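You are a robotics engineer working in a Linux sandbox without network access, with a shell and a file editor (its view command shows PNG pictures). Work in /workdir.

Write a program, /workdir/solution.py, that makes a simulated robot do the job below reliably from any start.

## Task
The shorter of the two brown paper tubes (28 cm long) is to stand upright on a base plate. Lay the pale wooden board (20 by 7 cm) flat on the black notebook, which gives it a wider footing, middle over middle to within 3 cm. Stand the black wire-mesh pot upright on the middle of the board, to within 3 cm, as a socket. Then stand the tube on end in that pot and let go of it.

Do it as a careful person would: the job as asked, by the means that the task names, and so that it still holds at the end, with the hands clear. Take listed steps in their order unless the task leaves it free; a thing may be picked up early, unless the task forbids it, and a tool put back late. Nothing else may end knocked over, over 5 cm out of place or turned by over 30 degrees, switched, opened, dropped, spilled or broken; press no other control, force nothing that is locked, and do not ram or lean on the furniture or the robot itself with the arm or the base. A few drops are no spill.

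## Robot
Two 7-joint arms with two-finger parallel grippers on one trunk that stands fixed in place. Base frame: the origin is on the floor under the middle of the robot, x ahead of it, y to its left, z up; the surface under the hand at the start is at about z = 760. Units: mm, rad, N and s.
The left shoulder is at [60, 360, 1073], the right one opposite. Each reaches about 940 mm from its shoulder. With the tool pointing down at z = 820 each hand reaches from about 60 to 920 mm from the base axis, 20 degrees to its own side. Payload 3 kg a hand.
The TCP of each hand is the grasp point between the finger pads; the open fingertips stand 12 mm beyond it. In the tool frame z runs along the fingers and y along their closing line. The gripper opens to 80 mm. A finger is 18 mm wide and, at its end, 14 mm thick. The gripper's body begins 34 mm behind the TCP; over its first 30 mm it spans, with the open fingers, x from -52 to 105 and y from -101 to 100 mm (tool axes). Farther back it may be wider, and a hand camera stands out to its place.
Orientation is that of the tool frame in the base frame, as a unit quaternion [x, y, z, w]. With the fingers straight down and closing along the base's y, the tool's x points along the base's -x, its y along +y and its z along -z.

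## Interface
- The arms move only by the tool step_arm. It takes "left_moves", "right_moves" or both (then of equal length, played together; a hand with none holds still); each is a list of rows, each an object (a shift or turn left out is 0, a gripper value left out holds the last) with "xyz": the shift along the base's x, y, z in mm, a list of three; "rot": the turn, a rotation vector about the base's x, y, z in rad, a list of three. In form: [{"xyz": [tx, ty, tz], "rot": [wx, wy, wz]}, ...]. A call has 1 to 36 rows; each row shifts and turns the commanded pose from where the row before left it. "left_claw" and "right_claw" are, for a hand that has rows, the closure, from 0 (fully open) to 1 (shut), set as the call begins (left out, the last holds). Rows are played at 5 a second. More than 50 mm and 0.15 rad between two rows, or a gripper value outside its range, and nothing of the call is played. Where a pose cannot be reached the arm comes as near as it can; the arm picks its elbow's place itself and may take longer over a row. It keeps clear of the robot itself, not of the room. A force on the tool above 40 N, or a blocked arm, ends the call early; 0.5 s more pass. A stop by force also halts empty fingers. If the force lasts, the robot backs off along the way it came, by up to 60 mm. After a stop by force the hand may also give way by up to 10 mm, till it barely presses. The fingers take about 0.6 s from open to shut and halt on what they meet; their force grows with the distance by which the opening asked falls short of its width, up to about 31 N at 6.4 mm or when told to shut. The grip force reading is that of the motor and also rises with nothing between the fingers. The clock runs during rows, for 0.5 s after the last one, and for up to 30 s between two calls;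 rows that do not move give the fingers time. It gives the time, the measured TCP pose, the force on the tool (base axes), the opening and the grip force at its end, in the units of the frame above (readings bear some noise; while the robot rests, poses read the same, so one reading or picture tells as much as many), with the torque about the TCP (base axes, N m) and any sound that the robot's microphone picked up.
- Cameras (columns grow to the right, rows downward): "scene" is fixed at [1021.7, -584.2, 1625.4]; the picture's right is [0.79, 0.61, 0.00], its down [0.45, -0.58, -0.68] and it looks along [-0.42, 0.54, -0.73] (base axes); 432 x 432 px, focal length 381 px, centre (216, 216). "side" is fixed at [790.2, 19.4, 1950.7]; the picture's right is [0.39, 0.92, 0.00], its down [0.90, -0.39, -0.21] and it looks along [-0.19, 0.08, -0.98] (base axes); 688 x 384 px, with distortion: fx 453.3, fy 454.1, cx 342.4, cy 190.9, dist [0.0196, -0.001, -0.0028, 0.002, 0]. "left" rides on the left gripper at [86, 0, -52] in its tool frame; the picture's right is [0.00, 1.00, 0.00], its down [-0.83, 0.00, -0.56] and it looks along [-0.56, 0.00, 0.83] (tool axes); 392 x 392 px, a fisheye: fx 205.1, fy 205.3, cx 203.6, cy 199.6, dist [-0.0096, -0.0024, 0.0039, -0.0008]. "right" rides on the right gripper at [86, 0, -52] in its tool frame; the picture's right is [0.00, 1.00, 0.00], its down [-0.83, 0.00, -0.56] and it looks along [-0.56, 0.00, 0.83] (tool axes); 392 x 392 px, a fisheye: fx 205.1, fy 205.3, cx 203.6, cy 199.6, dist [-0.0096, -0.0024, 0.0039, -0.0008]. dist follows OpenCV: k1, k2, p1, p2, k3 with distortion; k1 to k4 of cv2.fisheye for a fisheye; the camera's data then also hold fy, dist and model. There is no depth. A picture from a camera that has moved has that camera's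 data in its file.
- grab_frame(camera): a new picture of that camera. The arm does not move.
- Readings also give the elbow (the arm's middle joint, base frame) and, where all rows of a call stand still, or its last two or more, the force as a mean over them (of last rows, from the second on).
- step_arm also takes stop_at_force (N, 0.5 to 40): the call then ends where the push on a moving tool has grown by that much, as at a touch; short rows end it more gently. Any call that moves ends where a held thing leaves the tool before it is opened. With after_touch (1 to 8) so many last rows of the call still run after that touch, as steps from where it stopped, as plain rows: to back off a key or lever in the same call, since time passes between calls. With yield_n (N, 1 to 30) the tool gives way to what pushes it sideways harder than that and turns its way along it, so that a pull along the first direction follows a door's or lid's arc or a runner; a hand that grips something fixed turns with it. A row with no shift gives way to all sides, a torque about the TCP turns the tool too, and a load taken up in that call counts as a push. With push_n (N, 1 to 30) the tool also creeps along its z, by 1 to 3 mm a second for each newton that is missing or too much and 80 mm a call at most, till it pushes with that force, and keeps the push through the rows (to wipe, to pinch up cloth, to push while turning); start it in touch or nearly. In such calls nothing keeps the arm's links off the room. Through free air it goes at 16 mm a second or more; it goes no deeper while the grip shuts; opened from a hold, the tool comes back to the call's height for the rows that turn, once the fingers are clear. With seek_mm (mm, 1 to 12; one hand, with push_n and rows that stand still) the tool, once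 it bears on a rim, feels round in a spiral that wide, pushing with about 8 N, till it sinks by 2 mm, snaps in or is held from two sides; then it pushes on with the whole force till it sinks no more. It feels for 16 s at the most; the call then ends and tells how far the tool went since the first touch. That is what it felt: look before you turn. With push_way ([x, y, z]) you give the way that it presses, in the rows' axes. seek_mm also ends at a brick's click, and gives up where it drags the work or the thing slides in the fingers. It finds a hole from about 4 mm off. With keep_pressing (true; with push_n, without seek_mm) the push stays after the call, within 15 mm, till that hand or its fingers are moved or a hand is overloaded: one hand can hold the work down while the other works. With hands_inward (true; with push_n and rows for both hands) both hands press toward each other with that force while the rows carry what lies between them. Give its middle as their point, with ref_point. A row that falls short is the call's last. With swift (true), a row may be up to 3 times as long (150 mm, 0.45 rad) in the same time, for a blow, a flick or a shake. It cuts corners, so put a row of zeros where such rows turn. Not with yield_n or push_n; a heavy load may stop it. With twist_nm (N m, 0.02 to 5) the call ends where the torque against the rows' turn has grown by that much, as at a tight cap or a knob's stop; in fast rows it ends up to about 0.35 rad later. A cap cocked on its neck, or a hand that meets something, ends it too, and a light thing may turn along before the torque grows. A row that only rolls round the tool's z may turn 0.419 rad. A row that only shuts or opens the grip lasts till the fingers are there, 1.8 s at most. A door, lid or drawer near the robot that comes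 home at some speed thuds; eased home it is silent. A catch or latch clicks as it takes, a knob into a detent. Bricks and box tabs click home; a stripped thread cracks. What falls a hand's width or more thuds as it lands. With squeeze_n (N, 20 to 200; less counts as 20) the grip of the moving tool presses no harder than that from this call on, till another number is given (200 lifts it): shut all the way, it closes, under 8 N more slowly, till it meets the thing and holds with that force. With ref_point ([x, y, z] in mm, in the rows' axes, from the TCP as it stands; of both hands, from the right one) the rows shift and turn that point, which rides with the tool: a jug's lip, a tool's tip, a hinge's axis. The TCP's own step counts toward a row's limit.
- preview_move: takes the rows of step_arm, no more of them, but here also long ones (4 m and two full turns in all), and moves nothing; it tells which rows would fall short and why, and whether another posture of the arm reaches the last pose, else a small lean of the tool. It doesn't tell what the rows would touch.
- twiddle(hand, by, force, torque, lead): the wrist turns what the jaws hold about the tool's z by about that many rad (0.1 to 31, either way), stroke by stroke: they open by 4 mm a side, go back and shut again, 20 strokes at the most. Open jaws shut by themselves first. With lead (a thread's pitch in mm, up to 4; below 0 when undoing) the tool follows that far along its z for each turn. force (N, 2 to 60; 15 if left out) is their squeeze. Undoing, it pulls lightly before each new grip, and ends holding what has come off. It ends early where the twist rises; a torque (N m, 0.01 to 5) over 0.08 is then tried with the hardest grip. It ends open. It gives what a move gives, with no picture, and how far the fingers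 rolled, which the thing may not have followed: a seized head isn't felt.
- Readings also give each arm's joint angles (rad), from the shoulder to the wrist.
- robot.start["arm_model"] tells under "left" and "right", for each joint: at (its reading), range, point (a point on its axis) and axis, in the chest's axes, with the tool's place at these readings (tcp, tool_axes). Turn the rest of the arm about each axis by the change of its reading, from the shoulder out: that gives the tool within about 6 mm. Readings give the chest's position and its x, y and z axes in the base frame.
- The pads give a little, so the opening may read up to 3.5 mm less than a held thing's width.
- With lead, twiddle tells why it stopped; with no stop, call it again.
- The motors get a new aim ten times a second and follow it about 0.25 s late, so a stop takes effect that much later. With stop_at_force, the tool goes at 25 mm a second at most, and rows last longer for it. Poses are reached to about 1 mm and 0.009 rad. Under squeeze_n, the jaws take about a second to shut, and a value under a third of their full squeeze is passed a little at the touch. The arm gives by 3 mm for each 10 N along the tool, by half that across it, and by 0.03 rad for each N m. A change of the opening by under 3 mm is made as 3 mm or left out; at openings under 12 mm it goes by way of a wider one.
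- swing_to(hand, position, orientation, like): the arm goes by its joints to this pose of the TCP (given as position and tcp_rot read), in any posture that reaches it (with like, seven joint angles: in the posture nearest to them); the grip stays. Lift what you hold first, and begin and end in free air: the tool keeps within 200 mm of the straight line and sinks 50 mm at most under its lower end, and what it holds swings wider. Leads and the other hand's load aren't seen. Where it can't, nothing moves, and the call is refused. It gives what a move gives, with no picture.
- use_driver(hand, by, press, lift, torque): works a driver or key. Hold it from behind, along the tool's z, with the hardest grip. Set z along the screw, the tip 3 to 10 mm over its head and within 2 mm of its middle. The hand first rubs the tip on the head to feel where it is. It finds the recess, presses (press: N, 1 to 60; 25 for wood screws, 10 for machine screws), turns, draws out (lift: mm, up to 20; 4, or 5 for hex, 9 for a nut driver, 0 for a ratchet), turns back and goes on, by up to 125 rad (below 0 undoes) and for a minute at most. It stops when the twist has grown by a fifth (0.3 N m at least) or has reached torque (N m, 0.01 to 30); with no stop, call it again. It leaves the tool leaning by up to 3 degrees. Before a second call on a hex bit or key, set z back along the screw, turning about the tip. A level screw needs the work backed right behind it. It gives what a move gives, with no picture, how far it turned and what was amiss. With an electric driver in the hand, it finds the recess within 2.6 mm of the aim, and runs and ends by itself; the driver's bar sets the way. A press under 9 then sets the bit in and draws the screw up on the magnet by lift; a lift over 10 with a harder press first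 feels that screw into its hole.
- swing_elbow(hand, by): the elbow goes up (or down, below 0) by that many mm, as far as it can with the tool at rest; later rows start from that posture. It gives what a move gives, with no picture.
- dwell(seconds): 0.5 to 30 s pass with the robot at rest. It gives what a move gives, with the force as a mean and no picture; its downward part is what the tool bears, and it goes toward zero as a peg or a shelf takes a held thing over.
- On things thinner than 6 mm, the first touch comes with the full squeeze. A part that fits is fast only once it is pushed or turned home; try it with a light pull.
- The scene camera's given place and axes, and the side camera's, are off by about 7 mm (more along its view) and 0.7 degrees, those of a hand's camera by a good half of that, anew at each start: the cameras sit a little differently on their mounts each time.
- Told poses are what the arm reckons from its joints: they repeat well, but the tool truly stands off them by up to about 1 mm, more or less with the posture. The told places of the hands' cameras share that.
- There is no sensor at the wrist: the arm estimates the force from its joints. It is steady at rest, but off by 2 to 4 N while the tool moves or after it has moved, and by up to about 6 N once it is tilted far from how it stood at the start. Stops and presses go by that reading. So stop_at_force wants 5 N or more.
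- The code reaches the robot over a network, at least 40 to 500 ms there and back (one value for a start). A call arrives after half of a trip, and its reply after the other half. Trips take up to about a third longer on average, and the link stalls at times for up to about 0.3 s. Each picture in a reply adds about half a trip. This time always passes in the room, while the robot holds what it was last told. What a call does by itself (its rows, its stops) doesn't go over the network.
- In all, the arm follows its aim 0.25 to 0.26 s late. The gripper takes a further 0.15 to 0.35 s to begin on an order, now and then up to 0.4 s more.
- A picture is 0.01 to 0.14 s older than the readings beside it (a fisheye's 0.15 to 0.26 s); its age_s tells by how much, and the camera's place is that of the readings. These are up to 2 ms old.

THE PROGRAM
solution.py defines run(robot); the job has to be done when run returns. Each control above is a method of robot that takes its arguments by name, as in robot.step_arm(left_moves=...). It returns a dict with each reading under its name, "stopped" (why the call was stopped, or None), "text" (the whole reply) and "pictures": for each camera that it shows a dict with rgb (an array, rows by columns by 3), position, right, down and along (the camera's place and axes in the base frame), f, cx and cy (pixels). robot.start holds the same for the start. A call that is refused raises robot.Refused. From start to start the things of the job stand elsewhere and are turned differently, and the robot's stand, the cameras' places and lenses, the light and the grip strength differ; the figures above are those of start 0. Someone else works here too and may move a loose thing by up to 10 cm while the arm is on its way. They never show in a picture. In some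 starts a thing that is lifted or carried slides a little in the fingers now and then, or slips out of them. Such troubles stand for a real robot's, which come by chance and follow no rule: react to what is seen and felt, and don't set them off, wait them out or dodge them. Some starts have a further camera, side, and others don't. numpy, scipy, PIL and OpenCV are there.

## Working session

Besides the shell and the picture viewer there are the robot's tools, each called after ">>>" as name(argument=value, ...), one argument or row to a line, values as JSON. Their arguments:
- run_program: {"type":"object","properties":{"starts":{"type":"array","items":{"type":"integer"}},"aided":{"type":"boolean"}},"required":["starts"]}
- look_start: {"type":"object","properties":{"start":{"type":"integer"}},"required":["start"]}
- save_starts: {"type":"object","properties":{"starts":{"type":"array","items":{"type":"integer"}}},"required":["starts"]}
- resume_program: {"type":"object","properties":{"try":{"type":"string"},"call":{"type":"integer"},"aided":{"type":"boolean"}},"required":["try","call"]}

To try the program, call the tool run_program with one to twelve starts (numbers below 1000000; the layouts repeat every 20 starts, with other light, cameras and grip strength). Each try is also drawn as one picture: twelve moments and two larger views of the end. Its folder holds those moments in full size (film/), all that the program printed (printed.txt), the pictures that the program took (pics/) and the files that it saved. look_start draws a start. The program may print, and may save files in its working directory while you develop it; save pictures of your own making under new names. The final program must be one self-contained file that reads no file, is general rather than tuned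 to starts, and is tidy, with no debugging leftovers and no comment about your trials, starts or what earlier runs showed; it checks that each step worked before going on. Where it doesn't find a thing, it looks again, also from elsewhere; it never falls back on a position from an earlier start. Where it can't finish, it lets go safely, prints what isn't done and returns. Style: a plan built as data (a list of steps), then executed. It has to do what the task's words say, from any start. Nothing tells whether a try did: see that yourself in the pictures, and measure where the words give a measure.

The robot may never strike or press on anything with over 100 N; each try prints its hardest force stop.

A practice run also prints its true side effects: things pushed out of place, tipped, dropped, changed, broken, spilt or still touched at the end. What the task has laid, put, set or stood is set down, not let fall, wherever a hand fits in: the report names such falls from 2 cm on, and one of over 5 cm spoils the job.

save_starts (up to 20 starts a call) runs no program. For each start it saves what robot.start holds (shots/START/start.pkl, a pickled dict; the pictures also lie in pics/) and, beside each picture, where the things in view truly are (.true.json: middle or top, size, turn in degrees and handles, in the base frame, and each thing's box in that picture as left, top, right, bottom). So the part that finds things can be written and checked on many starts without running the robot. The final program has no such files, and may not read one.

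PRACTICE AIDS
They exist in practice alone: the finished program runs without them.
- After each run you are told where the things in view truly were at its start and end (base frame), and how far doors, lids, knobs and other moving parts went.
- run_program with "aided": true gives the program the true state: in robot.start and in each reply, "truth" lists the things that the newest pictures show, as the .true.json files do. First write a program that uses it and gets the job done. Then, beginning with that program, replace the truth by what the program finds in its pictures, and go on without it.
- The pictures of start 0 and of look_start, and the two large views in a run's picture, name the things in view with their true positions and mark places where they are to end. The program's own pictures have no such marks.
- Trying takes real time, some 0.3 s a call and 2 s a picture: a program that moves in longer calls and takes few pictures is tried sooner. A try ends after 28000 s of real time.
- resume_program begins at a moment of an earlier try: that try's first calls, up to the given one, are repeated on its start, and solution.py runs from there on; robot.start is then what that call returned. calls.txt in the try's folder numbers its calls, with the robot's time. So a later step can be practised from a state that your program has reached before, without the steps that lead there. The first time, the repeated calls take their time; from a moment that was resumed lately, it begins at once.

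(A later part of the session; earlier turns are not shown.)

```bash
cd /workdir; cat runs/009_start0/res.txt | head -150; wc -l src/*.py dev/wrap.py
```

```text
   2.6 #1   mv r 10 [650, -340, 1079] [180, 0, 0] op80.0 F [1, -2, 0] 
   5.1 #2   mv l 9 [650, 340, 1080] [180, 0, 0] op80.0 F [-1, 0, -1] 
   5.1 #3 calib left [-2.1, -0.3, 4.7] [0.76]
   5.1 #4 calib right [-3.4, -3.4, 10.4] [0.88]
   5.1 #6 find notebook [2, 3] True [0.78, 0.75, 0.82] [680, -143, 766] yaw 1 lean 0.0 err [1.5, -8.0, 0.5]
   5.1 #6 find board [2, 3] True [0.75, 0.75, 0.77] [705, -346, 766] yaw 90 lean 0.0 err [0.3, -1.7, 0.0]
   5.1 #6 find pot [2, 3] True [0.73, 0.73, 0.72] [729, 497, 809] yaw 0 lean 0.0 err [1.3, -1.1, 0.0]
   5.1 #6 find tube [2, 3] True [0.86, 0.86, 0.89] [540, 340, 902] yaw 0 lean 0.0 err [-152.6, 106.2, 113.5]
   5.1 #6 STEP lay the board flat on the middle of the notebook
  19.5 #10   mv l 18 [479, -71, 1046] [160, 0, -46] op80.0 F [-1, 2, 1] 
  24.3 #11   mv r 19 [704, -346, 914] [270, 0, 0] op74.1 F [1, -2, 2] 
  25.4 #12   mv r 2 [705, -345, 915] [270, 0, 0] op74.1 F [0, -3, -1] 
  25.4 #13 find board [4] True [0.91, 0.9] [705, -344, 766] yaw 90 lean 0.0 err [0.1, 0.3, 0.0]
  27.7 #14   mv r 6 [705, -344, 829] [270, 0, 0] op74.1 F [-1, -3, 2] 
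  27.7 #15 find board [5] True [0.92, 0.92] [705, -344, 766] yaw 90 lean 0.0 err [-0.2, 0.5, 0.0]
  31.4 #16   mv r 13 [705, -344, 775] [270, 0, 0] op74.1 F [-1, -3, 0] 
  33.3 #17   mv r 5 [705, -344, 775] [270, 0, 0] op59.5 F [0, -2, -1] 
  33.3 #17 SETBACK there is no free way to set the board down
  35.2 #19   mv r 5 [705, -344, 846] [270, 0, 0] op59.5 F [1, -2, 1]  board[705, -344, 838]y90t0
  35.2 #21 load board [6, 7] [0.87] prior 0.86 kept [705, -344, 838] yaw 90 lean 0.3 err [-0.1, 0.3, 0.0]
  38.1 #23   mv r 6 [706, -416, 847] [270, 0, 0] op59.5 F [0, -3, 0]  board[706, -416, 838]y90t0
  38.1 #25 load board [8, 9] [0.86] prior 0.88 kept [706, -416, 838] yaw 90 lean 0.2 err [-0.2, -0.0, 0.3]
  42.8 #27   mv r 15 [705, -416, 786] [270, 0, 0] op59.5 F [1, -2, 1]  board[705, -415, 777]y90t1
  45.2 #28   mv r 15 [706, -416, 775] [270, 0, 0] op59.5 F [1, -2, 1] stopped in row 9 (right hand): TOUCH board[706, -415, 766]y90t0
  47.3 #29   mv r 5 [706, -416, 775] [270, 0, 0] op74.4 F [1, -2, 1] 
  49.8 #30   mv r 9 [704, -415, 895] [270, 0, 0] op74.4 F [0, -2, 0] 
  54.7 #31   mv r 19 [651, -340, 1080] [180, 0, 0] op80.0 F [-1, -2, 0] 
  59.0 #32   mv l 18 [650, 341, 1080] [180, 0, 0] op80.0 F [0, -2, 0] 
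  59.0 #34 find notebook [10, 11] True [0.76, 0.83] [679, -143, 766] yaw 1 lean 0.0 err [0.7, -8.1, 0.5]
  59.0 #34 find pot [10, 11] True [0.72, 0.74] [730, 497, 809] yaw 0 lean 0.0 err [1.6, -1.4, 0.0]
  59.0 #34 find tube [10, 11] True [0.76, 0.86] [541, 341, 902] yaw 0 lean 0.0 err [-151.8, 107.3, 113.5]
  59.0 #34 find board [10, 11] True [0.9, 0.9] [706, -417, 766] yaw 90 lean 0.0 err [-0.0, -2.1, 0.0]
  59.0 #34 STEP lay the board flat on the middle of the notebook
  65.5 #38   mv l 18 [479, -71, 1046] [160, 0, -46] op80.0 F [-2, 1, 1] 
  70.2 #39   mv r 19 [705, -417, 915] [90, 0, 0] op74.1 F [0, -1, 0] 
  71.2 #40   mv r 2 [706, -416, 914] [90, 0, 0] op74.1 F [0, -2, 0] 
  71.2 #41 find board [12] True [0.79, 0.79] [705, -417, 766] yaw 90 lean 0.0 err [-0.6, -1.6, 0.0]
  73.6 #42   mv r 6 [706, -416, 830] [90, 0, 0] op74.1 F [0, 0, 0] 
  73.6 #43 find board [13] True [0.9, 0.9] [705, -416, 766] yaw 90 lean 0.0 err [-0.6, -1.4, 0.0]
  77.5 #44   mv r 14 [706, -417, 775] [90, 0, 0] op74.1 F [-1, -2, 0] 
  79.8 #45   mv r 5 [706, -417, 775] [90, 0, 0] op59.5 F [-2, -2, 1] 
  79.8 #45 SETBACK there is no free way to set the board down
  81.7 #47   mv r 5 [706, -417, 846] [90, 0, 0] op59.5 F [1, -2, -1]  board[705, -416, 838]y90t0
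  81.7 #49 load board [14, 15] [0.78] prior 0.83 kept [705, -417, 838] yaw 90 lean 0.1 err [-0.5, -1.0, -0.2]
  86.3 #51   mv r 14 [705, -415, 786] [90, 0, 0] op59.5 F [-1, -1, 0]  board[705, -414, 778]y90t0
  88.7 #52   mv r 15 [706, -415, 775] [90, 0, 0] op59.5 F [0, 0, 1] stopped in row 9 (right hand): TOUCH board[706, -414, 766]y90t0
  90.6 #53   mv r 5 [706, -415, 775] [90, 0, 0] op74.4 F [0, 0, 1] 
  93.1 #54   mv r 9 [706, -415, 894] [90, 0, 0] op74.4 F [-1, -3, 1] 
  98.0 #55   mv r 19 [650, -340, 1080] [180, 0, 0] op80.0 F [0, -3, 0] 
 102.2 #56   mv l 18 [650, 340, 1080] [180, 0, 0] op80.0 F [0, -2, -2] 
 102.2 #58 find notebook [16, 17] True [0.82, 0.83] [679, -142, 766] yaw 1 lean 0.0 err [0.6, -7.0, 0.5]
 102.2 #58 find pot [16, 17] True [0.73, 0.73] [730, 497, 809] yaw 0 lean 0.0 err [1.9, -1.0, 0.0]
 102.2 #58 find tube [16, 17] True [0.77, 0.85] [541, 339, 902] yaw 0 lean 0.0 err [-152.2, 105.3, 113.5]
 102.2 #58 find board [16, 17] True [0.89, 0.89] [706, -416, 766] yaw 90 lean 0.0 err [-0.2, -1.6, 0.0]
 102.2 #58 STEP lay the board flat on the middle of the notebook
 109.1 #62   mv l 19 [624, 63, 1046] [105, 0, -46] op80.0 F [4, 0, 0] 
 114.0 #63   mv r 19 [706, -415, 914] [90, 0, 0] op74.1 F [0, -2, 0] 
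 115.1 #64   mv r 2 [705, -415, 915] [90, 0, 0] op74.1 F [0, -2, 0] 
 115.1 #65 find board [18] True [0.79, 0.8] [705, -415, 766] yaw 90 lean 0.0 err [-0.7, -0.9, 0.0]
 117.4 #66   mv r 6 [706, -416, 829] [90, 0, 0] op74.1 F [0, -3, 0] 
 117.4 #67 find board [19] True [0.9, 0.91] [705, -415, 766] yaw 90 lean 0.0 err [-0.6, -0.9, 0.0]
 121.3 #68   mv r 13 [705, -414, 775] [90, 0, 0] op74.1 F [1, -2, 0] 
 123.3 #69   mv r 5 [705, -414, 775] [90, 0, 0] op59.5 F [3, -2, 1] 
 125.2 #71   mv r 5 [705, -414, 847] [90, 0, 0] op59.5 F [1, -1, -1]  board[705, -413, 838]y90t0
 125.2 #73 find notebook [21] True [0.91, 0.93] [676, -140, 766] yaw 0 lean 0.0 err [-1.5, -5.0, 0.5]
 125.2 #73 load board [20, 21] [0.8] prior 0.76 kept [705, -414, 838] yaw 90 lean 0.2 err [-0.2, 0.1, 1.2]
 130.6 #75   mv r 18 [676, -141, 847] [180, 0, 0] op59.5 F [-1, -2, 1]  board[676, -141, 837]y180t0
 130.6 #77 find notebook [23] True [0.77, 0.83] [676, -141, 766] yaw 1 lean 0.0 err [-1.7, -6.0, 0.5]
 130.6 #77 load board [22, 23] [0.87] prior 0.84 kept [676, -141, 838] yaw 180 lean 0.2 err [0.3, -0.3, 1.1]
 134.9 #79   mv r 12 [676, -140, 800] [181, 0, 0] op59.5 F [0, 0, 0]  board[676, -140, 791]y-179t0
 137.4 #80   mv r 15 [677, -141, 788] [181, 0, 0] op59.5 F [-1, 0, 1] stopped in row 9 (right hand): TOUCH board[676, -141, 779]y-179t0
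 139.4 #81   mv r 5 [677, -141, 788] [181, 0, 0] op74.4 F [-1, 0, 0] 
 142.1 #82   mv r 10 [676, -141, 908] [181, 0, 0] op74.4 F [1, -1, 0] 
 142.1 #84 find notebook [24, 25] True [0.74, 0.77] [677, -136, 766] yaw -0 lean 0.0 err [-1.3, -1.2, 0.5]
 142.1 #84 find board [24, 25] True [0.89, 0.9] [676, -142, 779] yaw -179 lean 0.0 err [0.3, -0.7, 0.0]
 146.6 #85   mv r 12 [649, -339, 1080] [180, 0, 0] op80.0 F [-2, -2, 2] 
 151.0 #86   mv l 19 [650, 340, 1081] [180, 0, 0] op80.0 F [1, -1, -1] 
 151.0 #88 find notebook [26, 27] True [0.81, 0.82] [677, -136, 766] yaw -0 lean 0.0 err [-1.3, -1.2, 0.5]
 151.0 #88 find pot [26, 27] True [0.72, 0.73] [729, 497, 809] yaw 0 lean 0.0 err [1.2, -1.4, 0.0]
 151.0 #88 find tube [26, 27] True [0.82, 0.84] [540, 340, 902] yaw 0 lean 0.0 err [-152.7, 105.9, 113.5]
 151.0 #88 find board [26, 27] True [0.82, 0.84] [676, -142, 779] yaw -179 lean 0.0 err [0.3, -0.7, 0.0]
 151.0 #88 STEP stand the pot upright on the middle of the board
 151.0 #104 SETBACK neither hand has a free way to take and place the pot
 158.0 #105   mv r 4 [651, -339, 1080] [180, 0, 0] op80.0 F [0, -2, 0] 
 159.5 #106   mv l 4 [650, 340, 1080] [180, 0, 0] op80.0 F [1, -1, 0] 
 159.5 #108 find notebook [28, 29] True [0.74, 0.78] [677, -136, 766] yaw -0 lean 0.0 err [-1.3, -1.2, 0.5]
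 159.5 #108 find pot [28, 29] True [0.74, 0.73] [730, 497, 809] yaw 0 lean 0.0 err [1.6, -1.2, 0.0]
 159.5 #108 find tube [28, 29] True [0.76, 0.86] [541, 340, 902] yaw 0 lean 0.0 err [-151.6, 106.2, 113.5]
 159.5 #108 find board [28, 29] True [0.83, 0.83] [676, -142, 779] yaw -179 lean 0.0 err [0.3, -0.7, 0.0]
 159.5 #108 STEP stand the pot upright on the middle of the board
 159.5 #124 SETBACK neither hand has a free way to take and place the pot
 166.0 #125   mv l 4 [650, 340, 1081] [180, 0, 0] op80.0 F [1, 2, -1] 
 167.5 #126   mv r 4 [650, -340, 1079] [180, 0, 0] op80.0 F [1, -1, 1] 
 167.5 #128 find notebook [30, 31] True [0.75, 0.82] [677, -136, 766] yaw -0 lean 0.0 err [-1.3, -1.2, 0.5]
 167.5 #128 find pot [30, 31] True [0.71, 0.72] [729, 497, 809] yaw 0 lean 0.0 err [1.4, -1.1, 0.0]
 167.5 #128 find tube [30, 31] True [0.82, 0.84] [541, 340, 902] yaw 0 lean 0.0 err [-152.2, 106.4, 113.5]
 167.5 #128 find board [30, 31] True [0.8, 0.83] [676, -142, 779] yaw -179 lean 0.0 err [0.3, -0.7, 0.0]
 167.5 #128 STEP stand the pot upright on the middle of the board
 167.5 #144 SETBACK neither hand has a free way to take and place the pot
 174.4 #145   mv r 4 [650, -340, 1080] [180, 0, 0] op80.0 F [0, -1, 1] 
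 175.9 #146   mv l 4 [650, 340, 1081] [180, 0, 0] op80.0 F [1, 0, 0] 
 175.9 #148 find notebook [32, 33] True [0.8, 0.81] [677, -136, 766] yaw -0 lean 0.0 err [-1.3, -1.2, 0.5]
 175.9 #148 find pot [32, 33] True [0.71, 0.71] [729, 496, 809] yaw 0 lean 0.0 err [1.5, -2.1, 0.0]
 175.9 #148 find tube [32, 33] True [0.82, 0.84] [541, 340, 902] yaw 0 lean 0.0 err [-152.2, 105.7, 113.5]
 175.9 #148 find board [32, 33] True [0.84, 0.86] [676, -142, 779] yaw -179 lean 0.0 err [0.3, -0.7, 0.0]
 175.9 #148 STEP stand the pot upright on the middle of the board
 175.9 #164 SETBACK neither hand has a free way to take and place the pot
 182.7 #165   mv r 4 [650, -340, 1080] [180, 0, 0] op80.0 F [-1, -1, 0] 
 184.2 #166   mv l 4 [650, 340, 1080] [180, 0, 0] op80.0 F [1, 2, 1] 
 184.2 #168 find notebook [34, 35] True [0.72, 0.77] [677, -136, 766] yaw -0 lean 0.0 err [-1.3, -1.2, 0.5]
 184.2 #168 find pot [34, 35] True [0.71, 0.72] [729, 497, 809] yaw 0 lean 0.0 err [1.5, -1.3, 0.0]
 184.2 #168 find tube [34, 35] True [0.74, 0.87] [540, 340, 902] yaw 0 lean 0.0 err [-152.8, 106.4, 113.5]
 184.2 #168 find board [34, 35] True [0.82, 0.84] [676, -142, 779] yaw -179 lean 0.0 err [0.3, -0.7, 0.0]
 184.2 #168 STEP stand the pot upright on the middle of the board
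 184.2 #184 SETBACK neither hand has a free way to take and place the pot
 191.1 #185   mv r 4 [650, -340, 1080] [180, 0, 0] op80.0 F [-1, -1, 0] 
 192.6 #186   mv l 4 [650, 340, 1080] [180, 0, 0] op80.0 F [0, 0, 1] 
 192.6 #188 find notebook [36, 37] True [0.73, 0.8] [677, -136, 766] yaw -0 lean 0.0 err [-1.3, -1.2, 0.5]
 192.6 #188 find pot [36, 37] True [0.72, 0.73] [730, 496, 809] yaw 0 lean 0.0 err [1.8, -1.8, 0.0]
 192.6 #188 find tube [36, 37] True [0.74, 0.86] [541, 340, 902] yaw 0 lean 0.0 err [-151.6, 106.3, 113.5]
 192.6 #188 find board [36, 37] True [0.84, 0.85] [676, -142, 779] yaw -179 lean 0.0 err [0.3, -0.7, 0.0]
 192.6 #188 STEP stand the pot upright on the middle of the board
 192.6 #204 SETBACK neither hand has a free way to take and place the pot
 199.5 #205   mv r 4 [650, -340, 1080] [180, 0, 0] op80.0 F [0, 0, 0] 
 201.0 #206   mv l 4 [651, 340, 1079] [180, 0, 0] op80.0 F [1, -2, 2] 
 201.0 #208 find notebook [38, 39] True [0.74, 0.8] [677, -136, 766] yaw -0 lean 0.0 err [-1.3, -1.2, 0.5]
 201.0 #208 find pot [38, 39] True [0.71, 0.75] [729, 496, 809] yaw 0 lean 0.0 err [1.4, -2.3, 0.0]
 201.0 #208 find tube [38, 39] True [0.83, 0.88] [541, 340, 902] yaw 0 lean 0.0 err [-152.0, 105.5, 113.5]
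 201.0 #208 find board [38, 39] True [0.83, 0.83] [676, -142, 779] yaw -179 lean 0.0 err [0.3, -0.7, 0.0]
 201.0 #208 STEP stand the pot upright on the middle of the board
 201.0 #224 SETBACK neither hand has a free way to take and place the pot
 208.2 #225   mv l 4 [650, 340, 1080] [180, 0, 0] op80.0 F [2, -2, 0] 
 209.6 #226   mv r 4 [650, -340, 1080] [180, 0, 0] op80.0 F [1, 1, 1] 
 209.6 #228 find notebook [40, 41] True [0.75, 0.81] [677, -136, 766] yaw -0 lean 0.0 err [-1.3, -1.2, 0.5]
 209.6 #228 find pot [40, 41] True [0.72, 0.72] [729, 497, 809] yaw 0 lean 0.0 err [1.3, -1.4, 0.0]
 209.6 #228 find tube [40, 41] True [0.76, 0.86] [541, 341, 902] yaw 0 lean 0.0 err [-152.1, 106.5, 113.5]
 209.6 #228 find board [40, 41] True [0.82, 0.83] [676, -142, 779] yaw -179 lean 0.0 err [0.3, -0.7, 0.0]
 209.6 #228 STEP stand the pot upright on the middle of the board
 209.6 #244 SETBACK neither hand has a free way to take and place the pot
 216.7 #245   mv r 4 [650, -341, 1080] [180, 0, 0] op80.0 F [1, -2, -1] 
 218.2 #246   mv l 4 [650, 340, 1080] [180, 0, 0] op80.0 F [1, -2, 0] 
 218.2 #248 find notebook [42, 43] True [0.74, 0.8] [677, -136, 766] yaw -0 lean 0.0 err [-1.3, -1.2, 0.5]
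 218.2 #248 find pot [42, 43] True [0.72, 0.73] [729, 497, 809] yaw 0 lean 0.0 err [1.4, -1.4, 0.0]
 218.2 #248 find tube [42, 43] True [0.8, 0.84] [540, 339, 902] yaw 0 lean 0.0 err [-152.8, 105.5, 113.5]
 218.2 #248 find board [42, 43] True [0.81, 0.84] [676, -142, 779] yaw -179 lean 0.0 err [0.3, -0.7, 0.0]
 218.2 #248 STEP stand the pot upright on the middle of the board
 218.2 #264 SETBACK neither hand has a free way to take and place the pot
 225.0 #265   mv r 4 [650, -339, 1080] [180, 0, 0] op80.0 F [-1, -1, -2] 
 226.5 #266   mv l 4 [650, 340, 1080] [180, 0, 0] op80.0 F [0, 0, -2] 
 226.5 #268 find notebook [44, 45] True [0.73, 0.79] [677, -136, 766] yaw -0 lean 0.0 err [-1.3, -1.2, 0.5]
   82 src/a_geometry.py
  121 src/b_things.py
  143 src/c_pictures.py
  148 src/d_hands.py
   50 src/e_plan.py
  132 src/f_scene.py
  284 src/g_job.py
   66 dev/wrap.py
 1026 total
```

```bash
cd /workdir; cat src/a_geometry.py src/b_things.py src/c_pictures.py
```

```text
"""Lay the board on the notebook, stand the pot on the board, and stand the short tube in the pot.

Things are found by matching their outlines in the pictures of the hand cameras. In each step of
PLAN one hand carries while the other one watches. Units: mm, rad, N; poses are 4x4 matrices.
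"""
from contextlib import suppress
from dataclasses import dataclass, replace
from typing import Callable, Optional

import cv2
import numpy as np
from scipy.spatial.transform import Rotation

TABLE_Z = 760.0
X, Y, Z = np.eye(3)
RANDOM = np.random.default_rng(0)


class Setback(Exception):
    """Something did not go as planned; the message says what."""


# ---------------------------------------------------------------- geometry

def pose_at(position=(0, 0, 0), rotation=np.eye(3)):
    """A pose, or a stack of poses."""
    position = np.asarray(position, float)
    pose = np.zeros(np.broadcast_shapes(position.shape[:-1], rotation.shape[:-2]) + (4, 4))
    pose[..., :3, :3], pose[..., :3, 3], pose[..., 3, 3] = rotation, position, 1
    return pose


def turn(vectors):
    return Rotation.from_rotvec(vectors.reshape(-1, 3)).as_matrix().reshape(vectors.shape[:-1] + (3, 3))


def shifted(pose, shift):
    return pose_at(pose[..., :3, 3] + shift, pose[..., :3, :3])


def moved(poses, moves):
    """The poses after shifts and turns about their own middles, both in base axes."""
    return pose_at(poses[..., :3, 3] + moves[..., :3], turn(moves[..., 3:]) @ poses[..., :3, :3])


def to_world(pose, points):
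    return points @ np.swapaxes(pose[..., :3, :3], -1, -2) + pose[..., None, :3, 3]


def to_local(pose, points):
    return (points - pose[:3, 3]) @ pose[:3, :3]


def lowest(pose, half):
    """The height of the lowest corner of a box."""
    return pose[..., 2, 3] - abs(pose[..., 2, :3]) @ half


def box_points(half, spacing):
    return grid(*(np.linspace(-h, h, int(np.ceil(2 * h / spacing)) + 1) for h in half))


def grid(*axes):
    return np.stack(np.meshgrid(*axes, indexing="ij"), -1).reshape(-1, len(axes))


def length(vectors):
    return np.linalg.norm(vectors, axis=-1)


def heading(vectors):
    return np.arctan2(vectors[..., 1], vectors[..., 0])


def toward(angle):
    return np.stack([np.cos(angle), np.sin(angle), 0 * angle], -1)


def angles(count):
    return np.arange(count) * 2 * np.pi / count


# ---------------------------------------------------------------- things
# For eyes placed in its own frame, a thing gives the strokes that a picture should show:
# (cue, points, tangents). Tangents run anticlockwise round the outline as the eye sees it.

SPAN = np.linspace(-0.9, 0.9, 12)


def box_strokes(half, eyes, cue, top_edges=False):
    strokes = []
    for out in (X, Y, -X, -Y):
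        along = np.cross(Z, out)
        edge = (out + SPAN[:, None] * along) * half
        side_seen = (eyes @ out > abs(out @ half))[:, None]
        low = side_seen & ~(top_edges & (np.arange(len(SPAN)) % 2 == 0))
        strokes.append((cue, edge + np.where(low, -half[2], half[2])[..., None] * Z, along))
    return strokes


def notebook_strokes(eyes):
    cover = grid([-85, 85], [-60, -45, 45, 60], [NOTEBOOK.half[2]])
    return box_strokes(NOTEBOOK.half, eyes, "dark edge") + [("black", cover, None)]


def board_strokes(eyes):
    face = grid([-80, -40, 0, 40, 80], [-15, 15], [BOARD.half[2]])
    return box_strokes(BOARD.half, eyes, "edge", top_edges=True) + [("brown", face, None)]


def band_strokes(radius, level, eyes, outside):
    """The near and far halves of the outer (1) or inner (-1) outline of a solid band of the pot."""
    sense = outside * np.sign(eyes[:, 2] - level)[:, None, None]
    strokes = []
    for side in (0, np.pi):
        around = heading(eyes)[:, None] + side + SPAN * np.pi / 2
        far = np.sign(radius - (toward(around) * eyes[:, None]).sum(-1, keepdims=True))
        points = radius * toward(around) + (level + 3 * sense * far) * Z
        strokes.append(("dark edge", points, sense * toward(around + np.pi / 2)))
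    return strokes


def pot_strokes(eyes):
    rim = band_strokes(40.3, 44, eyes, 1) + band_strokes(38.5, 44, eyes, -1)
    floor = [("black", 22 * toward(angles(12)) - 47 * Z, None)]
    return rim + band_strokes(40.3, -46, eyes, 1) + floor


def tube_strokes(eyes):
    radius, end = 26, TUBE.half[2]
    facing = heading(eyes)[:, None]
    seen = np.arccos(np.minimum(radius / length(eyes[:, :2]), 0.99))[:, None]
    strokes = [("brown", radius * toward(facing) + 0.8 * end * SPAN[:, None] * Z, None)]
    for sign in (1, -1):
        strokes.append(("edge", radius * toward(facing + sign * seen) + end * SPAN[:, None] * Z, sign * Z))
        from_beyond = sign * eyes[:, 2:] > end
        around = facing + SPAN * np.where(from_beyond, np.pi, seen)
        sense = sign * np.where(from_beyond, 1, -1)[..., None]
        strokes.append(("edge", radius * toward(around) + sign * end * Z, sense * toward(around + np.pi / 2)))
    return strokes


def pad_strokes(opening):
    """The outlines of a hand's two black finger pads, in the tool frame."""
    pad = np.array([[8.7, 2, 9.3], [8.7, 9.4, 9.3], [8.7, 9.4, -4.8], [-8.7, 9.4, -4.8], [-8.7, 2, -4.8]])
    strokes = []
    for side in (1, -1):
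        corners = (pad + opening / 2 * Y) * [1, side, 1]
        for a, b in zip(corners, corners[1:]):
            strokes.append(("dark edge", (a + b) / 2 + 0.45 * SPAN[:, None] * (b - a), side * (a - b) / length(a - b)))
    return strokes


@dataclass(frozen=True, eq=False)
class Thing:
    name: str
    half: np.ndarray        # half sizes; a flat thing's length is along x, a round thing's axis along z
    strokes: Callable
    is_round: bool
    alike: np.ndarray       # the turns that leave it looking the same
    stances: np.ndarray     # the orientations in which it can rest

    def points(self):
        if not self.is_round:
            return box_points(self.half, 18)
        rings = grid(angles(14), np.linspace(-1, 1, int(self.half[2] / 8)))
        return (toward(rings[:, 0]) + rings[:, 1:] * Z) * self.half

    def bottom(self, pose):
        if not self.is_round:
            return lowest(pose, self.half)
        return pose[..., 2, 3] - abs(pose[..., 2, 2]) * self.half[2] - length(pose[..., 2, :2]) * self.half[0]

    def apart(self, a, b):
        """By about how much its farthest end differs between two poses."""
        axes = [2] if self.is_round else [0, 2]
        sine = max(length(np.cross(a[:3, axis], b[:3, axis])) for axis in axes)
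        return length(a[:3, 3] - b[:3, 3]) + sine * self.half.max()

    def freedom(self, pose, resting):
        """The moves by which a pose is fitted, each worth about a millimetre at the outline."""
        if resting:
            spins = self.is_round and abs(pose[2, 2]) > 0.99
            shifts, turns = np.array([X, Y]), np.array([Z * (not spins) / self.half.max()])
        else:
            levers = [self.half[2], self.half[2], np.inf] if self.is_round else self.half[[1, 0, 0]]
            shifts, turns = np.eye(3), (pose[:3, :3] / levers).T
        return np.vstack([np.c_[shifts, 0 * shifts], np.c_[0 * turns, turns]])


def spins(count, share=1.0):
    return turn(share * angles(count)[:, None] * Z)


ON_SIDE = turn(np.pi / 2 * Y)
NOTEBOOK = Thing("notebook", np.array([105, 76, 6.5]), notebook_strokes, False, spins(2), spins(24, 0.5))
BOARD = Thing("board", np.array([100, 30, 6.0]), board_strokes, False, spins(2), spins(24, 0.5))
POT = Thing("pot", np.array([40, 40, 49.0]), pot_strokes, True, spins(24), np.vstack([spins(1), spins(24) @ ON_SIDE]))
TUBE = Thing("tube", np.array([28, 28, 141.5]), tube_strokes, True,
             np.vstack([spins(24), spins(24) @ turn(np.pi * X)]), np.vstack([spins(1), spins(30, 0.5) @ ON_SIDE]))
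THINGS = (NOTEBOOK, BOARD, POT, TUBE)


# ---------------------------------------------------------------- pictures

DIRECTIONS = 24
SPREADS = np.array([0, 1, 2, 3, 5, 8])
CUES = {"dark edge": 0, "edge": DIRECTIONS, "black": 2 * DIRECTIONS, "brown": 2 * DIRECTIONS + 1}
UNSEEN = 0.3    # the match that is credited to what is out of view


def ramp(value, low, high):
    return np.clip((value - low) / (high - low), 0, 1)


def edge_maps(channels, faint, signed):
    """For each direction of the outward normal, how much each pixel looks like a sharp edge."""
    dx, dy = (np.array([cv2.Sobel(c, -1, *order, scale=1 / 8) for c in channels]) for order in ((1, 0), (0, 1)))
    size = np.sqrt((dx ** 2 + dy ** 2).sum(0)) + 1e-6
    sharp = cv2.morphologyEx(size, cv2.MORPH_TOPHAT, np.ones((11, 11)))
    strength = sharp ** 2 / (sharp ** 2 + faint ** 2) * (size / cv2.dilate(size, np.ones((3, 3)))) ** 3
    maps = []
    for cosine, sine, _ in toward(angles(DIRECTIONS)).tolist():
        slope = dx * cosine + dy * sine
        share = ((np.maximum(slope, 0) if signed else slope) ** 2).sum(0) / size ** 2
        maps.append(strength * np.square(np.square(share)))
    return maps


def cue_maps(rgb):
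    """All cues at each width of tolerance, as [spread, cue, row, column] from 0 to 255."""
    red, green, blue = np.log(cv2.GaussianBlur(rgb.astype(np.float32), (0, 0), 0.8) + 15).transpose(2, 0, 1)
    light, pale, warm = (red + green) / 2, blue - green, red - green
    edges = edge_maps([light], 0.03, True) + edge_maps([1.5 * light, pale], 0.018, False)
    black = ramp(pale, -0.35, -0.2) * ramp(light, 5.3, 5.0)
    brown = ramp(pale, -0.9, -0.7) * ramp(pale, -0.12, -0.22) * ramp(warm, 0.4, 0.28) * ramp(warm, -0.12, -0.05)
    maps = (255 * np.array(edges + [black, brown])).astype(np.uint8)
    discs = [cv2.getStructuringElement(cv2.MORPH_ELLIPSE, (2 * s + 1, 2 * s + 1)) for s in SPREADS]
    return np.array([[cv2.dilate(m, disc) for m in maps[:-2]] + list(maps[-2:]) for disc in discs])


class Picture:
    """A picture of a fisheye camera, which tells how well strokes at some pose match it."""

    def __init__(self, data, shift):
        self.data = data
        self.eye = data["position"] + shift
        self.axes = np.array([data["right"], data["down"], data["along"]])
        self.maps = cue_maps(data["rgb"])
        self.rays = self.pixel_rays()
        self.hide_behind([])

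    def lens(self, angle):
        return angle * np.polyval(np.r_[self.data["dist"][::-1], 1].astype(np.float32), angle ** 2)

    def pixel_rays(self):
        """The directions of every other pixel, in base axes."""
        rows, columns = np.indices(self.maps.shape[2:])[:, ::2, ::2]
        u, v = (columns - self.data["cx"]) / self.data["f"], (rows - self.data["cy"]) / self.data["fy"]
        radius, table = np.hypot(u, v) + 1e-9, np.linspace(0, 1.5, 100)
        angle = np.interp(radius, self.lens(table), table)
        return np.stack([u / radius * np.sin(angle), v / radius * np.sin(angle), np.cos(angle)], -1) @ self.axes

    def pixels(self, seen):
        """Column and row of points given in the camera's frame."""
        radius = np.hypot(seen[..., 0], seen[..., 1]) + 1e-6
        scale = self.lens(np.arctan2(radius, seen[..., 2])) / radius
        return (seen[..., 0] * scale * float(self.data["f"]) + float(self.data["cx"]),
                seen[..., 1] * scale * float(self.data["fy"]) + float(self.data["cy"]))

    def hide_behind(self, boxes):
        """Note how far each pixel sees before it meets one of these (pose, half sizes)."""
        depth = np.where(self.rays @ self.axes[2] > np.cos(1.0), np.inf, 0)
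        for pose, half in boxes:
            inverse = 1 / (np.tensordot(pose[:3, :3], self.rays, (0, 2)) + 1e-9)
            middle, span = -to_local(pose, self.eye)[:, None, None] * inverse, half[:, None, None] * abs(inverse)
            enter, leave = (middle - span).max(0), (middle + span).min(0)
            depth = np.where((enter < leave) & (leave > 0), np.minimum(depth, enter), depth)
        self.depth = cv2.resize(depth, self.maps.shape[:1:-1], interpolation=cv2.INTER_NEAREST)
        self.depth[:3] = self.depth[-3:] = self.depth[:, :3] = self.depth[:, -3:] = 0

    def stroke_matches(self, strokes_of, poses, tolerance):
        """For each stroke and pose: the summed match of the points in view, and their share."""
        eyes = np.einsum("nji,nj->ni", poses[:, :3, :3], self.eye - poses[:, :3, 3])
        in_camera = (pose_at(-self.axes @ self.eye, self.axes) @ poses).astype(np.float32)
        matches, shares = [], []
        for cue, points, tangents in strokes_of(eyes):
            seen = to_world(in_camera, points.astype(np.float32))
            u, v = self.pixels(seen)
            distance = np.sqrt(np.einsum("...i,...i", seen, seen))
            channel = CUES[cue]
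            if tangents is not None:
                u2, v2 = self.pixels(to_world(in_camera, (points + tangents).astype(np.float32)))
                normal = np.arctan2(u2 - u, v - v2)
                channel = channel + np.rint(normal * DIRECTIONS / (2 * np.pi)).astype(int) % DIRECTIONS
            row = np.clip(np.rint(v), 0, self.depth.shape[0] - 1).astype(int)
            column = np.clip(np.rint(u), 0, self.depth.shape[1] - 1).astype(int)
            spread = np.searchsorted((SPREADS[1:] + SPREADS[:-1]) / 2, tolerance * self.data["f"] / distance)
            weight = (distance < self.depth[row, column]) * np.minimum(450 / distance, 1.5) ** 2
            matches.append((self.maps[spread, channel, row, column] * weight).mean(-1) / 255)
            shares.append(weight.mean(-1))
        return np.array(matches), np.array(shares)


def share_in_view(strokes_of, pictures, pose):
    shares = sum(picture.stroke_matches(strokes_of, pose[None], 0)[1] for picture in pictures)
    return np.minimum(shares, 1).mean()


def match(strokes_of, pictures, poses, tolerance=1.5):
    """How well each pose matches the pictures, from 0 to 1. It takes every stroke to match well."""
    scores = []
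    for chunk in np.array_split(poses, len(poses) // 3000 + 1):
        matches, shares = np.sum([picture.stroke_matches(strokes_of, chunk, tolerance) for picture in pictures], 0)
        missing = np.maximum(0.7 - shares, 0)
        strokes = (matches + UNSEEN * missing) / (shares + missing)
        scores.append(np.sqrt(strokes + 0.02).mean(0) ** 2 - 0.02)
    return np.concatenate(scores)


def distinct(poses, scores, count, apart):
    """The best poses, no two of them alike."""
    order, kept = np.argsort(-scores)[:1500], []
    while len(order) and len(kept) < count:
        kept.append(order[0])
        gap = poses[order] - poses[order[0]]
        order = order[np.linalg.norm(gap * [60, 60, 60, 1], axis=(1, 2)) > apart]
    return poses[kept]


def fit(strokes_of, pictures, seeds, tolerance, freedom):
    """Climb from the best seeds to the best matching pose, with ever less tolerance."""
    poses = distinct(seeds, match(strokes_of, pictures, seeds, tolerance), 24, 2.5 * tolerance)
    while tolerance > 0.35:
        moves = RANDOM.normal(size=(len(poses), max(60, 600 // len(poses)), len(freedom))) @ freedom * tolerance * 0.8
        moves[:, 0] = 0
        tried = moved(poses[:, None], moves).reshape(-1, 4, 4)
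        scores = match(strokes_of, pictures, tried, 0.6 * tolerance).reshape(len(poses), -1)
        weights = np.exp((scores - scores.max(1, keepdims=True)) / 0.01)
        poses = moved(poses, (moves * weights[..., None]).sum(1) / weights.sum(1, keepdims=True))
        poses = poses[np.argsort(-scores.max(1))[:max(3, int(0.7 * len(poses)))]]
        tolerance *= 0.78
    scores = match(strokes_of, pictures, poses)
    return poses[scores.argmax()], scores.max()
```

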